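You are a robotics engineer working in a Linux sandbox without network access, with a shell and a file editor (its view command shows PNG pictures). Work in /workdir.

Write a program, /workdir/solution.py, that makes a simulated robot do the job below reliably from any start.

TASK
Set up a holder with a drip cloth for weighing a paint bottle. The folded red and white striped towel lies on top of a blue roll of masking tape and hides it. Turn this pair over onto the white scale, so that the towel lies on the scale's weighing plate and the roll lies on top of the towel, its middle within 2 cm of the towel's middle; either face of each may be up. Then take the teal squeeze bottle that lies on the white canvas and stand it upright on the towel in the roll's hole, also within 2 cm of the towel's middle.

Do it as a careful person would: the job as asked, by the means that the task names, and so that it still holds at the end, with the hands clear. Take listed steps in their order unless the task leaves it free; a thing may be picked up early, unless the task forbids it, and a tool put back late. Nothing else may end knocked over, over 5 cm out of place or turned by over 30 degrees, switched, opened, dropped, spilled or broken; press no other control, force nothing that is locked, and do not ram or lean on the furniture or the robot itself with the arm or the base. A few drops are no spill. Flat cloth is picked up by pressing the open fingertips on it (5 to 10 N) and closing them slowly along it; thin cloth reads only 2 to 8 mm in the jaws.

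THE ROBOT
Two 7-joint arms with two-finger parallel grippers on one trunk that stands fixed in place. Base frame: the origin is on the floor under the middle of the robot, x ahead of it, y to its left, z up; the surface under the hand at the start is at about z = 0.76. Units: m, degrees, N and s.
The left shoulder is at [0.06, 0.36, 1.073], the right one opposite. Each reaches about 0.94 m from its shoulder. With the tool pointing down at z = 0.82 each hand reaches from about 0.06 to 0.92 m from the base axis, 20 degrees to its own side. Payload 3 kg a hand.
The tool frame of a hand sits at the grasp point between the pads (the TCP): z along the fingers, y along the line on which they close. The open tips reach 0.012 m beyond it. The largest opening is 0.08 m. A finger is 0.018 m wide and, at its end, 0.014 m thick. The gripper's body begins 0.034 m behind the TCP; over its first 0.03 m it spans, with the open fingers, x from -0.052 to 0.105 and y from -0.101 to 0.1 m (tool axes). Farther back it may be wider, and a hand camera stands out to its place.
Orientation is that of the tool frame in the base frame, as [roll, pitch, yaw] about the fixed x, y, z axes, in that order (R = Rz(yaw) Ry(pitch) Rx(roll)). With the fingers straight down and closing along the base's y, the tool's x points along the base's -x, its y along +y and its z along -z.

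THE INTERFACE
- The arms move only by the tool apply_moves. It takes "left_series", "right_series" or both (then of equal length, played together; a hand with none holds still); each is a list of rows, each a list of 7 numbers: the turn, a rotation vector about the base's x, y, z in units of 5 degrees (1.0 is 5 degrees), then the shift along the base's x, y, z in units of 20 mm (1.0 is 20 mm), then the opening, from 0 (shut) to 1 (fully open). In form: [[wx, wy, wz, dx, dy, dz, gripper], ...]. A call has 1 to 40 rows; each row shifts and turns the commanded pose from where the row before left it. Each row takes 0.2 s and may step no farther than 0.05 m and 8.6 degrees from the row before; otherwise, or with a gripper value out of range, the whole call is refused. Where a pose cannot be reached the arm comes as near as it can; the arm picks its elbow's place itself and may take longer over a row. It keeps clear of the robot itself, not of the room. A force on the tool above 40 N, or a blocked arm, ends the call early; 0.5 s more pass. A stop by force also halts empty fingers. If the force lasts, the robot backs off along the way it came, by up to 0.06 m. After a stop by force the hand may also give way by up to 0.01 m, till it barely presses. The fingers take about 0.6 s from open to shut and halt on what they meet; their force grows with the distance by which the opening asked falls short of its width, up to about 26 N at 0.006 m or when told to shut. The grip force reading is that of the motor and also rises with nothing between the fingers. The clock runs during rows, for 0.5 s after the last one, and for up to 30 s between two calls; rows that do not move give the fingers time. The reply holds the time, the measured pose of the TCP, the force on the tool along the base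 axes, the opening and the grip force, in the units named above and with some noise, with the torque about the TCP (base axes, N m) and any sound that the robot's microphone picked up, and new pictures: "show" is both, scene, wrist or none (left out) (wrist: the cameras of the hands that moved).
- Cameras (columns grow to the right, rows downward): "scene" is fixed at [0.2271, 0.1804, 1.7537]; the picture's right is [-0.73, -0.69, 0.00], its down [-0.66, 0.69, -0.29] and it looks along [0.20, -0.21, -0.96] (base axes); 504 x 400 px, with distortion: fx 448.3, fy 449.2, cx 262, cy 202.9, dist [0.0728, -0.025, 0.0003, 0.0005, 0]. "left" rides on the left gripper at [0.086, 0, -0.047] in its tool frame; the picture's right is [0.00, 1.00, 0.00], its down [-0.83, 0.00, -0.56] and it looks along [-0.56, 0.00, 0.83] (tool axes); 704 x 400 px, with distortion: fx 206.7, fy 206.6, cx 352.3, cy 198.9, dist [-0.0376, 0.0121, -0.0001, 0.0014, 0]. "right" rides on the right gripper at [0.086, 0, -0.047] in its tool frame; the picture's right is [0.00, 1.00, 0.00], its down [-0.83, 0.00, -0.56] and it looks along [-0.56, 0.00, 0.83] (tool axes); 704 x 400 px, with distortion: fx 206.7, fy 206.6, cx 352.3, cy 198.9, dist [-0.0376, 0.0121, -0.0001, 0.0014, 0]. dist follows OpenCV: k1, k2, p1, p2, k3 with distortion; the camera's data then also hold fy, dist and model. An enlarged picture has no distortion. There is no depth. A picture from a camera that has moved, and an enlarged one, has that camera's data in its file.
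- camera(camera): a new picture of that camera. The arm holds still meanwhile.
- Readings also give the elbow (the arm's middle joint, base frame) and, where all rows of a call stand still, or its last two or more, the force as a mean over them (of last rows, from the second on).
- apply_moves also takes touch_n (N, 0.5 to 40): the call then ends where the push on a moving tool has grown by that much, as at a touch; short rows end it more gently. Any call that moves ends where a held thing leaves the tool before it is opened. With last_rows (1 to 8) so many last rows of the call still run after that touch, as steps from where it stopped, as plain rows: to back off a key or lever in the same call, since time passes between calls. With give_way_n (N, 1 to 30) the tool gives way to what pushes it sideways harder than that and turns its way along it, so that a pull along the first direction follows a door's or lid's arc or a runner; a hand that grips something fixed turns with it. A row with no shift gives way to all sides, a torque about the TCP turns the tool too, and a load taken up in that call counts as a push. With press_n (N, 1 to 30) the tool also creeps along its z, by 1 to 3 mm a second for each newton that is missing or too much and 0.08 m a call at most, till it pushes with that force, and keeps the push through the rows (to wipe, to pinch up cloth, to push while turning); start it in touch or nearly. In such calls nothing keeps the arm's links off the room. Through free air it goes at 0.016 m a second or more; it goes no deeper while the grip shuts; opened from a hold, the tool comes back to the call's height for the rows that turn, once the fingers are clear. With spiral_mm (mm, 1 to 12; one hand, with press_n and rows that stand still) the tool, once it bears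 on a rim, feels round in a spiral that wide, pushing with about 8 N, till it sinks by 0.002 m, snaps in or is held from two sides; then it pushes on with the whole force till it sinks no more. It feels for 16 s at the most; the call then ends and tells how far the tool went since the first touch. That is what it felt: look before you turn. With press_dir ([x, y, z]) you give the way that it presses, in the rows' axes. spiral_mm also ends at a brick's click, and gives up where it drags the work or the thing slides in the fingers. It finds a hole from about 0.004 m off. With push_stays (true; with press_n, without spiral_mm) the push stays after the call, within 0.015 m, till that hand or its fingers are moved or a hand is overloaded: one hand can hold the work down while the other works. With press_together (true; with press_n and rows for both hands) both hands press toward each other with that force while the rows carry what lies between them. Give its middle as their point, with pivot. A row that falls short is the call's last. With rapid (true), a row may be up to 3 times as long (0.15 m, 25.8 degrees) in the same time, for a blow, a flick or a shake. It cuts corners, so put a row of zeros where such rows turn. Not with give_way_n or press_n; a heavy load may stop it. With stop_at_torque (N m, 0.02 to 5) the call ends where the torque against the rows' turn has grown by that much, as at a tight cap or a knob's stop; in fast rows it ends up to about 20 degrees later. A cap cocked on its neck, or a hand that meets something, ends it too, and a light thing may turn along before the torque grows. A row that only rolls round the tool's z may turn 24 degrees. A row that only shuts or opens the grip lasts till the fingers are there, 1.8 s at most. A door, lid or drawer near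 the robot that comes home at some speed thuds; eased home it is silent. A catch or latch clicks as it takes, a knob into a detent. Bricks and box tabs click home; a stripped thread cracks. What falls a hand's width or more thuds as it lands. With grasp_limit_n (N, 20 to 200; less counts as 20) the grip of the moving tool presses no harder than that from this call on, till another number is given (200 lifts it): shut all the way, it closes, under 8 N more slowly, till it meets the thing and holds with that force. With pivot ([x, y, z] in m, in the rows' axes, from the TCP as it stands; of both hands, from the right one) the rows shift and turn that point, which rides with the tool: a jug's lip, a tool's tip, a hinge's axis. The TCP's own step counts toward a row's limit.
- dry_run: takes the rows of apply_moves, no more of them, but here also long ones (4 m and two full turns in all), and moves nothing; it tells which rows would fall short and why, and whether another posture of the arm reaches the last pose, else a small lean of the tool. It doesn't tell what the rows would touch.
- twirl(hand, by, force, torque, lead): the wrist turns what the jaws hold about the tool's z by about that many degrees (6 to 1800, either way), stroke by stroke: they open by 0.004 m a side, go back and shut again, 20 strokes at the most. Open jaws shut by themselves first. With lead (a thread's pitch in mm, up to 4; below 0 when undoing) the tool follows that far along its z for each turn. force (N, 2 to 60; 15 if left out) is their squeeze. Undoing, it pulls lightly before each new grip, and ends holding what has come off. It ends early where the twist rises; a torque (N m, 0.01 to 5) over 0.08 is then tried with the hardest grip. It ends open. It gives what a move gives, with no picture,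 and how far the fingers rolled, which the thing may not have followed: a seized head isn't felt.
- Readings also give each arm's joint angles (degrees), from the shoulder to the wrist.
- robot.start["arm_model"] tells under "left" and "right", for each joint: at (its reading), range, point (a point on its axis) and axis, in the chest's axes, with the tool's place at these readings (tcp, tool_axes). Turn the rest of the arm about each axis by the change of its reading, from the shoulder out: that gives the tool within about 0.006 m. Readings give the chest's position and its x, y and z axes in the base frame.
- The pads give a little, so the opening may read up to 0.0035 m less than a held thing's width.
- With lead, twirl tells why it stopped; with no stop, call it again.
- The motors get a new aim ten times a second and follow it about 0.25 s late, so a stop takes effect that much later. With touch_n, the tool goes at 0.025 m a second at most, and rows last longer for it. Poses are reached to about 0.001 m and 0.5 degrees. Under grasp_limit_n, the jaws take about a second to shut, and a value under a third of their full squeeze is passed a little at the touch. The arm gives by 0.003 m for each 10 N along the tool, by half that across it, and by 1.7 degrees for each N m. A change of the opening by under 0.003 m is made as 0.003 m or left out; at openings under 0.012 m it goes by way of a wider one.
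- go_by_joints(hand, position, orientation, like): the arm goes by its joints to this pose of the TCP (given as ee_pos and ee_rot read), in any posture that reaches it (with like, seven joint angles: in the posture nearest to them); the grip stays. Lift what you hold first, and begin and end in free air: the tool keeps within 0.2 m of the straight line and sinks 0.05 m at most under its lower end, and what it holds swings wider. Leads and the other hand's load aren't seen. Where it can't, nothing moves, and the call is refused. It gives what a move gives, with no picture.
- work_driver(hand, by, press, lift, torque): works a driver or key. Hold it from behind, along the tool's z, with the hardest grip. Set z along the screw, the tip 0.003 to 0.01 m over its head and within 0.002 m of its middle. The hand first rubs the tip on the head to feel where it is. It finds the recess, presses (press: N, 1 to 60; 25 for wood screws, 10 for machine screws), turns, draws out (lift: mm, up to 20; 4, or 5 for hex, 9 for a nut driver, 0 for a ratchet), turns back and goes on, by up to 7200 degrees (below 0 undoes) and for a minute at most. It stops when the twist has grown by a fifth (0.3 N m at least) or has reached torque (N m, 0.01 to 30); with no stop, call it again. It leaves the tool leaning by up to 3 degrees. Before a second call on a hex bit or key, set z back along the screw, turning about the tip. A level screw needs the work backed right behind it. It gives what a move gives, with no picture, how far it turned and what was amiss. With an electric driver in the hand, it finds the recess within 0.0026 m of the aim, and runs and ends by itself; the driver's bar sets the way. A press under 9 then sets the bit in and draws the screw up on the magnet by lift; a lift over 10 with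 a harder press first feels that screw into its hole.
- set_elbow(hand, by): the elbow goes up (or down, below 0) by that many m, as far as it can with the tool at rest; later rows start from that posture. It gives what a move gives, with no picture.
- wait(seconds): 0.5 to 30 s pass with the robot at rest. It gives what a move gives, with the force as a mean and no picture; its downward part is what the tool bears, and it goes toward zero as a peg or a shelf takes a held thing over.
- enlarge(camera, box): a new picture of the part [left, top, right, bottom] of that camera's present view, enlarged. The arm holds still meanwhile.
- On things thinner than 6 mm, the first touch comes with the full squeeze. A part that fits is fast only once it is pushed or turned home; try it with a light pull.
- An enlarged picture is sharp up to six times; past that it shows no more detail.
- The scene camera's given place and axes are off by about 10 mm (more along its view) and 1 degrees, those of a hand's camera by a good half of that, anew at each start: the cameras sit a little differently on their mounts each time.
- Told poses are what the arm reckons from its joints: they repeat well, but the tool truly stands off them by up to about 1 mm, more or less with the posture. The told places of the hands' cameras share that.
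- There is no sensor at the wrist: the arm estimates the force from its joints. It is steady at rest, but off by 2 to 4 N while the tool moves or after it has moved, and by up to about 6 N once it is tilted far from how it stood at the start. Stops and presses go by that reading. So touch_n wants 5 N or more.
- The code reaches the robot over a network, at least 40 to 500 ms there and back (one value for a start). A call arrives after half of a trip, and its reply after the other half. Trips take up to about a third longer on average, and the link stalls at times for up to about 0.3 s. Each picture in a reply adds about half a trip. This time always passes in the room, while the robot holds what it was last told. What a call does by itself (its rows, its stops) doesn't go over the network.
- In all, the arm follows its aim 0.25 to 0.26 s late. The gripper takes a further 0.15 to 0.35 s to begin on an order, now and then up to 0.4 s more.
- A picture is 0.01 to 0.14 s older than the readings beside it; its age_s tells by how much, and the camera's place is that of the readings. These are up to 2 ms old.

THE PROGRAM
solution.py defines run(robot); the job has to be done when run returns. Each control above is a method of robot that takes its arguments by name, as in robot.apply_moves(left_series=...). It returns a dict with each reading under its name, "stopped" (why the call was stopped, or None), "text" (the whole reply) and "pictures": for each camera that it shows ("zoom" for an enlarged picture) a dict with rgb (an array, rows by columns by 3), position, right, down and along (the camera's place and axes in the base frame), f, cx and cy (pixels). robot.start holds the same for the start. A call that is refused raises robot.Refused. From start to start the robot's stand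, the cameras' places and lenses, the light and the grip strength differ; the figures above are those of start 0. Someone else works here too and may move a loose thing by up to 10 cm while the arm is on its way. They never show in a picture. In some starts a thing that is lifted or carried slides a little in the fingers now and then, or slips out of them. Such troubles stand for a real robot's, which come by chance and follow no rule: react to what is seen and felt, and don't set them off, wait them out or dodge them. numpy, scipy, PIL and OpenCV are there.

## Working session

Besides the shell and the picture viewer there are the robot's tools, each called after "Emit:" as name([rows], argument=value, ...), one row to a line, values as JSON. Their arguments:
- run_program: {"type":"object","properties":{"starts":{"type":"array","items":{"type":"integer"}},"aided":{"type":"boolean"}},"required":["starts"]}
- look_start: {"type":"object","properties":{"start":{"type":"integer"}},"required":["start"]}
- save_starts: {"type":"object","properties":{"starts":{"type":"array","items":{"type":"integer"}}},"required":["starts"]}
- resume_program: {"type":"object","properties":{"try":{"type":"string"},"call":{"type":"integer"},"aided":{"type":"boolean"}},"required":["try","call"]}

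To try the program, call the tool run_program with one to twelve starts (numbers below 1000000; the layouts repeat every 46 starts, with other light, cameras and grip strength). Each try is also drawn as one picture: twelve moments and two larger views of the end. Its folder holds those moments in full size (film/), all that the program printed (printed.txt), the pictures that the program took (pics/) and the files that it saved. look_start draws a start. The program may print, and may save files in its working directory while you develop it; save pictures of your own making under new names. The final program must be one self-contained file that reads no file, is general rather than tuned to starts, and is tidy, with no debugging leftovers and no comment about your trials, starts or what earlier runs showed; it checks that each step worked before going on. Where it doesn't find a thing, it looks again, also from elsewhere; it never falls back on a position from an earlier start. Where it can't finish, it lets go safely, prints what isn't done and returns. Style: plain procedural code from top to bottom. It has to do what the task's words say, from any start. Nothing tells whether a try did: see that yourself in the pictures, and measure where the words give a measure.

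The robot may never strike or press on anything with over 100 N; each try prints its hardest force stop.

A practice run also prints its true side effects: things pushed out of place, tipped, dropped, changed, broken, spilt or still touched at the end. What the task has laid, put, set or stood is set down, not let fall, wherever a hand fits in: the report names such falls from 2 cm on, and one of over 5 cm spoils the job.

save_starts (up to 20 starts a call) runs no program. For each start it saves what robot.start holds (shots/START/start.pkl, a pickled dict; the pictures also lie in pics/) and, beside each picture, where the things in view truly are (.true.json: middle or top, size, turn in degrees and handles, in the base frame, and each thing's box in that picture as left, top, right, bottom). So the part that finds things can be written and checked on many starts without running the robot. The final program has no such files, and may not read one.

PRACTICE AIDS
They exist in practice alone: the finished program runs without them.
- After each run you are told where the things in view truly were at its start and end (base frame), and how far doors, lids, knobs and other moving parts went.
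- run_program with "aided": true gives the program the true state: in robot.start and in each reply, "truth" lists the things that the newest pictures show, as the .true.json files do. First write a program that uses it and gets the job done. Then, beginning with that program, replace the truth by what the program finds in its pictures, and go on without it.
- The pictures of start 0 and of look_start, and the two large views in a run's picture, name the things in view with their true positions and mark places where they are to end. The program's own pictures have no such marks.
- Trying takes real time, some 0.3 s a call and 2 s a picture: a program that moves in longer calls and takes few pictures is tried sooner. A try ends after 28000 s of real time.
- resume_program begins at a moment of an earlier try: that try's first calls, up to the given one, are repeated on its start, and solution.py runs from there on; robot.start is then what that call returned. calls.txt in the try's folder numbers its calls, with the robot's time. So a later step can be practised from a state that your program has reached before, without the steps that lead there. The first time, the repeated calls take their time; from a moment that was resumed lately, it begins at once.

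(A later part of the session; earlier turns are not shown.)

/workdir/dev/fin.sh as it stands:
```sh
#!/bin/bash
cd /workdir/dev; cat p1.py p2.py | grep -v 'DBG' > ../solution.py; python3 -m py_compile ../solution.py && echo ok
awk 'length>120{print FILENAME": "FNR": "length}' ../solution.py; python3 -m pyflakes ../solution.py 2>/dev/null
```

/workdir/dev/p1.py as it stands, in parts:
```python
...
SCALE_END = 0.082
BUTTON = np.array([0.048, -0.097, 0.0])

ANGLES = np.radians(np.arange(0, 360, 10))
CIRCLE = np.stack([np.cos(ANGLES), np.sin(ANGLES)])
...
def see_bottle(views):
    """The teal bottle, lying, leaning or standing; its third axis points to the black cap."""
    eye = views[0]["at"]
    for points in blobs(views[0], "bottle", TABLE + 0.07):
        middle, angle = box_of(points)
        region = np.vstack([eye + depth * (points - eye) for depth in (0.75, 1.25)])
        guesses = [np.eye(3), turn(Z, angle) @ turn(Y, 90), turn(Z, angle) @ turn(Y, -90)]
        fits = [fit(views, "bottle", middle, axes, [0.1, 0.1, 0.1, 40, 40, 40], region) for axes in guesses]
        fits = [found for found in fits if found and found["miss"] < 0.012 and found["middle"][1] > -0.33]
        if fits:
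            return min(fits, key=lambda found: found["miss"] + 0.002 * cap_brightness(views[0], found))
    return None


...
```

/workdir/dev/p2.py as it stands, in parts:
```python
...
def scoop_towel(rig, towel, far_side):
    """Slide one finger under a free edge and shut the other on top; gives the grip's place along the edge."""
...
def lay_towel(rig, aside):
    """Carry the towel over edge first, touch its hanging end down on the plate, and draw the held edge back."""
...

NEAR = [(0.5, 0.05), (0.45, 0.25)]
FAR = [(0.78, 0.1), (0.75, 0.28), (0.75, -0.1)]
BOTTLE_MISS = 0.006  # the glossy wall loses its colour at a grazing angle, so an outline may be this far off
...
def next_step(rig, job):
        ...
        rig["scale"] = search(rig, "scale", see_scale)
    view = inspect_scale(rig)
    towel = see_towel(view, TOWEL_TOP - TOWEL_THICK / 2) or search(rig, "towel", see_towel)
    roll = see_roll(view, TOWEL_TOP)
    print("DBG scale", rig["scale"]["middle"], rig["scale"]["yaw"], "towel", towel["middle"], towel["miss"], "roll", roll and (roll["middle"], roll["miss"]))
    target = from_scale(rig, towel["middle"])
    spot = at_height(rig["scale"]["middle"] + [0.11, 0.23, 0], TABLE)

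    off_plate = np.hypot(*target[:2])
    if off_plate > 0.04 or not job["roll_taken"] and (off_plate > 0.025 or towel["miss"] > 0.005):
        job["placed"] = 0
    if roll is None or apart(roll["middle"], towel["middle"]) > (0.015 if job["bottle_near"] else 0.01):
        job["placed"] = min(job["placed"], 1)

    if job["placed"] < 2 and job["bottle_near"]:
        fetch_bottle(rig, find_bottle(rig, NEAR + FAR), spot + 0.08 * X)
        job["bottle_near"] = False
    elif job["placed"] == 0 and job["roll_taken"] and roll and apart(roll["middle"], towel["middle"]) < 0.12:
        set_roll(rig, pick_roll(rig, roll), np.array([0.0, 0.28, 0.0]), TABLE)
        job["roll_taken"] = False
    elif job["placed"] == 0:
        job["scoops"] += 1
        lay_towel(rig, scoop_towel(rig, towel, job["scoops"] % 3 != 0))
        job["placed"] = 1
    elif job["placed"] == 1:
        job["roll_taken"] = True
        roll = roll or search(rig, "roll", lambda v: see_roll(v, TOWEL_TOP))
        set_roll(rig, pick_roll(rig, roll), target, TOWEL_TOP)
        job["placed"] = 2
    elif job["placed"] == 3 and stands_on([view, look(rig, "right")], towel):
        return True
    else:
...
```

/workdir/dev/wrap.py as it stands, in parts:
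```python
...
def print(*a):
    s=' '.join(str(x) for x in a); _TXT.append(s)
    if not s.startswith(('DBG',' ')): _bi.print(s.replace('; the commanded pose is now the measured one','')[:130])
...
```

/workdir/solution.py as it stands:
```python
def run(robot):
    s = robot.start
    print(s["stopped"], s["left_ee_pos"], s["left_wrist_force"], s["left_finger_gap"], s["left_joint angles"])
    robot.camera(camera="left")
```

Emit:
resume_program(try="041_start42350", call=55)

```text
start 42350: the program ran to its end; ended at 114 s after 1 calls; force stops 1, the hardest at 40 N; side effects: teal bottle is still touched; picture: runs/043_start42350/film.png
truly, at the start (base frame, m): folded tea towel middle [0.4, 0.2, 0.793], turned -90.0 degrees; white paint scale pan top [0.415, -0.052, 0.778], turned 0.0 degrees; teal paint bottle middle [0.824, 0.142, 0.87], turned -91.0 degrees; white paint scale middle [0.415, -0.07, 0.769], turned 0.0 degrees; white paint scale tare button middle [0.464, -0.149, 0.779], slid to -0.0 (shut 0.0, open 0.002); stand cup middle [0.787, 0.473, 0.786], turned -80.0 degrees
truly, at the end (base frame, m): folded tea towel middle [0.416, -0.052, 0.786], turned -90.0 degrees; white paint scale pan top [0.415, -0.052, 0.778], turned 0.0 degrees; masking tape middle [0.416, -0.053, 0.807], turned -92.0 degrees; teal paint bottle middle [0.551, 0.175, 0.782], turned -90.0 degrees; teal paint bottle cap middle [0.608, 0.175, 0.782], turned -90.0 degrees; teal paint bottle nozzle middle [0.626, 0.175, 0.782], turned to 0.0 degrees (shut 0.0, open 180.0); white paint scale tare button middle [0.464, -0.149, 0.779], slid to -0.0 (shut 0.0, open 0.002); white paint scale middle [0.415, -0.07, 0.769], turned 0.0 degrees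; cream paint bottle middle [0.824, 0.053, 0.87], turned -91.0 degrees; green paint bottle middle [0.823, 0.009, 0.87], turned -91.0 degrees; dark blue paint bottle middle [0.826, -0.04, 0.87], turned -92.0 degrees; cream paint bottle cap middle [0.881, 0.052, 0.87], turned -91.0 degrees; canvas middle [0.9, 0.05, 0.83], turned -90.0 degrees; green paint bottle cap middle [0.88, 0.008, 0.87], turned -91.0 degrees; cream paint bottle nozzle middle [0.899, 0.052, 0.87], turned to 0.0 degrees (shut 0.0, open 180.0); paint cup middle [0.71, -0.525, 0.816], turned -70.0 degrees
truly, parts that move: white paint scale tare button slides from 0 (shut) to 2 (open) mm: -0 at the start, -0 to -0 on the way, -0 at the end; cream paint bottle nozzle turns from 0 (shut) to 180 (open) degrees: 0 at the start, 0 to 0 on the way, 0 at the end; green paint bottle nozzle turns from 0 (shut) to 180 (open) degrees: 0 at the start, 0 to 0 on the way, 0 at the end; dark blue paint bottle nozzle turns from 0 (shut) to 180 (open) degrees: 0 at the start, 0 to 0 on the way, 0 at the end; teal paint bottle nozzle turns from 0 (shut) to 180 (open) degrees: 0 at the start, 0 to 0 on the way, 0 at the end
stopped in row 3 (left hand): the force on the tool passed its limit at 40 N (the readings are from after the stop); the commanded pose is now the measured one [0.5165, 0.1764, 0.8202] [0.8, 0.7, 1.2] 0.0 [72.5, 32.4, -50.1, 150.7, -23.2, -21.9, -123.6]
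```

Emit:
resume_program(try="041_start42350", call=54)

```text
start 42350: the program ran to its end; ended at 113 s after 1 calls; force stops 0; side effects: teal bottle is still touched; picture: runs/044_start42350/film.png
truly, at the start (base frame, m): folded tea towel middle [0.4, 0.2, 0.793], turned -90.0 degrees; white paint scale pan top [0.415, -0.052, 0.778], turned 0.0 degrees; teal paint bottle middle [0.824, 0.142, 0.87], turned -91.0 degrees; white paint scale middle [0.415, -0.07, 0.769], turned 0.0 degrees; white paint scale tare button middle [0.464, -0.149, 0.779], slid to -0.0 (shut 0.0, open 0.002); stand cup middle [0.787, 0.473, 0.786], turned -80.0 degrees
truly, at the end (base frame, m): folded tea towel middle [0.416, -0.052, 0.786], turned -90.0 degrees; white paint scale pan top [0.415, -0.052, 0.778], turned 0.0 degrees; masking tape middle [0.416, -0.053, 0.807], turned -92.0 degrees; teal paint bottle middle [0.55, 0.178, 0.784], turned -90.0 degrees; teal paint bottle cap middle [0.607, 0.177, 0.781], turned -90.0 degrees; teal paint bottle nozzle middle [0.625, 0.177, 0.78], turned to 0.0 degrees (shut 0.0, open 180.0); white paint scale tare button middle [0.464, -0.149, 0.779], slid to -0.0 (shut 0.0, open 0.002); white paint scale middle [0.415, -0.07, 0.769], turned 0.0 degrees; cream paint bottle middle [0.824, 0.053, 0.87], turned -91.0 degrees; green paint bottle middle [0.823, 0.009, 0.87], turned -91.0 degrees; dark blue paint bottle middle [0.826, -0.04, 0.87], turned -92.0 degrees; cream paint bottle cap middle [0.881, 0.052, 0.87], turned -91.0 degrees; canvas middle [0.9, 0.05, 0.83], turned -90.0 degrees; green paint bottle cap middle [0.88, 0.008, 0.87], turned -91.0 degrees; cream paint bottle nozzle middle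 [0.899, 0.052, 0.87], turned to 0.0 degrees (shut 0.0, open 180.0); paint cup middle [0.71, -0.525, 0.816], turned -70.0 degrees
truly, parts that move: white paint scale tare button slides from 0 (shut) to 2 (open) mm: -0 at the start, -0 to -0 on the way, -0 at the end; cream paint bottle nozzle turns from 0 (shut) to 180 (open) degrees: 0 at the start, 0 to 0 on the way, 0 at the end; green paint bottle nozzle turns from 0 (shut) to 180 (open) degrees: 0 at the start, 0 to 0 on the way, 0 at the end; dark blue paint bottle nozzle turns from 0 (shut) to 180 (open) degrees: 0 at the start, 0 to 0 on the way, 0 at the end; teal paint bottle nozzle turns from 0 (shut) to 180 (open) degrees: 0 at the start, 0 to 0 on the way, 0 at the end
None [0.514, 0.1777, 0.8081] [-1.0, 1.9, -1.6] 0.0401 [71.5, 34.5, -48.7, 150.3, -22.8, -22.9, -123.0]
```

```bash
cd /workdir; cp dev/final_v1.py solution.py; ls runs/044_start42350/pics runs/043_start42350/pics; python3 - <<'E'
import glob,cv2,numpy as np
a=[cv2.imread(sorted(glob.glob(f'/workdir/runs/{r}_start42350/pics/*_left.png'))[-1]) for r in ('044','043')]
cv2.imwrite('/workdir/m.png',np.hstack(a))
E
```

```text
runs/043_start42350/pics:
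073_left.json
073_left.png

runs/044_start42350/pics:
072_left.json
072_left.png
```

View /workdir/m.png

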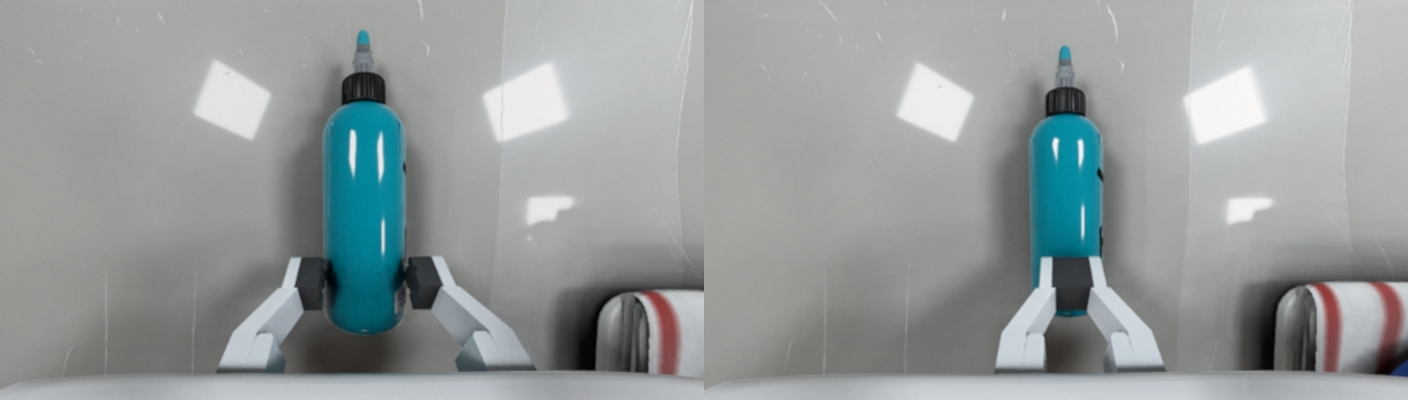

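```bash
cd /workdir/dev; python3 - <<'E'
def edit(f,pairs):
    s=open(f).read()
    for a,b in pairs:
        assert s.count(a)==1,a
        s=s.replace(a,b)
    open(f,'w').write(s)
edit('p1.py',[("""found["middle"][1] > -0.33]""","""found["middle"][1] > RIGHT_LIMIT]"""),
("""BUTTON = np.array([0.048, -0.097, 0.0])
""","""BUTTON = np.array([0.048, -0.097, 0.0])
RIGHT_LIMIT = -0.33  # the left hand takes nothing that lies farther to the right
""")])
edit('p2.py',[("""    off_plate = np.hypot(*target[:2])
""","""    # Go back to an earlier step if its result does not hold.
    off_plate = np.hypot(*target[:2])
"""),
("""    if job["placed"] < 2 and job["bottle_near"]:
""","""    # A step that is done again needs the bottle and the roll out of its way first.
    if job["placed"] < 2 and job["bottle_near"]:
"""),
("""        lay_towel(rig, scoop_towel(rig, towel, job["scoops"] % 3 != 0))
""","""        lay_towel(rig, scoop_towel(rig, towel, far_side=job["scoops"] % 3 != 0))
"""),
("""NEAR = [(0.5, 0.05), (0.45, 0.25)]
""","""NEAR = [(0.5, 0.05), (0.45, 0.25)]  # places to look from
""")])
E
./fin.sh; cp ../solution.py final_v2.py; diff final_v1.py final_v2.py; python3 - <<'E'
import ast,re
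s=open('/workdir/solution.py').read(); t=ast.parse(s)
names=[n.name for n in t.body if isinstance(n,(ast.FunctionDef,ast.ClassDef))]+[x.id for n in t.body if isinstance(n,ast.Assign) for x in ast.walk(n.targets[0]) if isinstance(x,ast.Name)]
print('unused:',[n for n in names if len(re.findall(r'\b'+n+r'\b',s))<2], 'io:',re.findall(r'open\(|truth|pickle|DBG|sleep',s))
E
sed -n '/^STEPS/,$p' ../solution.py
```

```text
ok
22a23
> RIGHT_LIMIT = -0.33  # the left hand takes nothing that lies farther to the right
243c244
<         fits = [found for found in fits if found and found["miss"] < 0.012 and found["middle"][1] > -0.33]
---
>         fits = [found for found in fits if found and found["miss"] < 0.012 and found["middle"][1] > RIGHT_LIMIT]
695c696
< NEAR = [(0.5, 0.05), (0.45, 0.25)]
---
> NEAR = [(0.5, 0.05), (0.45, 0.25)]  # places to look from
841a843
>     # Go back to an earlier step if its result does not hold.
847a850
>     # A step that is done again needs the bottle and the roll out of its way first.
856c859
<         lay_towel(rig, scoop_towel(rig, towel, job["scoops"] % 3 != 0))
---
>         lay_towel(rig, scoop_towel(rig, towel, far_side=job["scoops"] % 3 != 0))
unused: ['run', 'TOWEL_HALF'] io: []
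STEPS = ["the towel on the scale", "the roll on the towel", "the bottle in the roll"]
MOST_ROUNDS = 20
MOST_SCOOPS = 6


def next_step(rig, job):
    """Look at the scale and do the first step that is still open; True when none is.

    job["placed"] counts the things that the hand has set down in their places; one that fell there does not count.
    """
    if rig["scale"] is None:
        calibrate(rig, "right", [(0.42, -0.28), (0.38, -0.32), (0.46, -0.25)])
        calibrate(rig, "left", [(0.42, 0.08), (0.38, 0.12), (0.46, 0.16)])
        rig["scale"] = search(rig, "scale", see_scale)
    view = inspect_scale(rig)
    towel = see_towel(view, TOWEL_TOP - TOWEL_THICK / 2) or search(rig, "towel", see_towel)
    roll = see_roll(view, TOWEL_TOP)
    target = from_scale(rig, towel["middle"])
    spot = at_height(rig["scale"]["middle"] + [0.11, 0.23, 0], TABLE)

    # Go back to an earlier step if its result does not hold.
    off_plate = np.hypot(*target[:2])
    if off_plate > 0.04 or not job["roll_taken"] and (off_plate > 0.025 or towel["miss"] > 0.005):
        job["placed"] = 0
    if roll is None or apart(roll["middle"], towel["middle"]) > (0.015 if job["bottle_near"] else 0.01):
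        job["placed"] = min(job["placed"], 1)

    # A step that is done again needs the bottle and the roll out of its way first.
    if job["placed"] < 2 and job["bottle_near"]:
        fetch_bottle(rig, find_bottle(rig, NEAR + FAR), spot + 0.08 * X)
        job["bottle_near"] = False
    elif job["placed"] == 0 and job["roll_taken"] and roll and apart(roll["middle"], towel["middle"]) < 0.12:
        set_roll(rig, pick_roll(rig, roll), np.array([0.0, 0.28, 0.0]), TABLE)
        job["roll_taken"] = False
    elif job["placed"] == 0:
        job["scoops"] += 1
        lay_towel(rig, scoop_towel(rig, towel, far_side=job["scoops"] % 3 != 0))
        job["placed"] = 1
    elif job["placed"] == 1:
        job["roll_taken"] = True
        roll = roll or search(rig, "roll", lambda v: see_roll(v, TOWEL_TOP))
        set_roll(rig, pick_roll(rig, roll), target, TOWEL_TOP)
        job["placed"] = 2
    elif job["placed"] == 3 and stands_on([view, look(rig, "right")], towel):
        return True
    else:
        job["placed"] = 2
        bottle = find_bottle(rig, NEAR + FAR if job["bottle_near"] else FAR + NEAR)
        job["bottle_near"] = True
        if rise_of(bottle) != 90:
            bottle = fetch_bottle(rig, bottle, spot)
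        stand_bottle(rig, bottle, (target + from_scale(rig, roll["middle"])) / 2)
        job["placed"] = 3
    return False


def run(robot):
    rig = {"robot": robot, "reply": robot.start, "opening": {"left": 1.0, "right": 1.0},
           "mount": {"left": np.zeros(4), "right": np.zeros(4)}, "scale": None}
    job = {"placed": 0, "scoops": 0, "roll_taken": False, "bottle_near": False}
    for _ in range(MOST_ROUNDS):
        try:
            if next_step(rig, job):
                withdraw(rig)
                print("Done.")
                return
        except (Setback, robot.Refused) as setback:
            print("Setback:", setback)
            let_go(rig)
        if job["placed"] == 0 and job["scoops"] >= MOST_SCOOPS:
            break
    withdraw(rig)
    print("Not done:", ", ".join(STEPS[min(job["placed"], 2):]))
```

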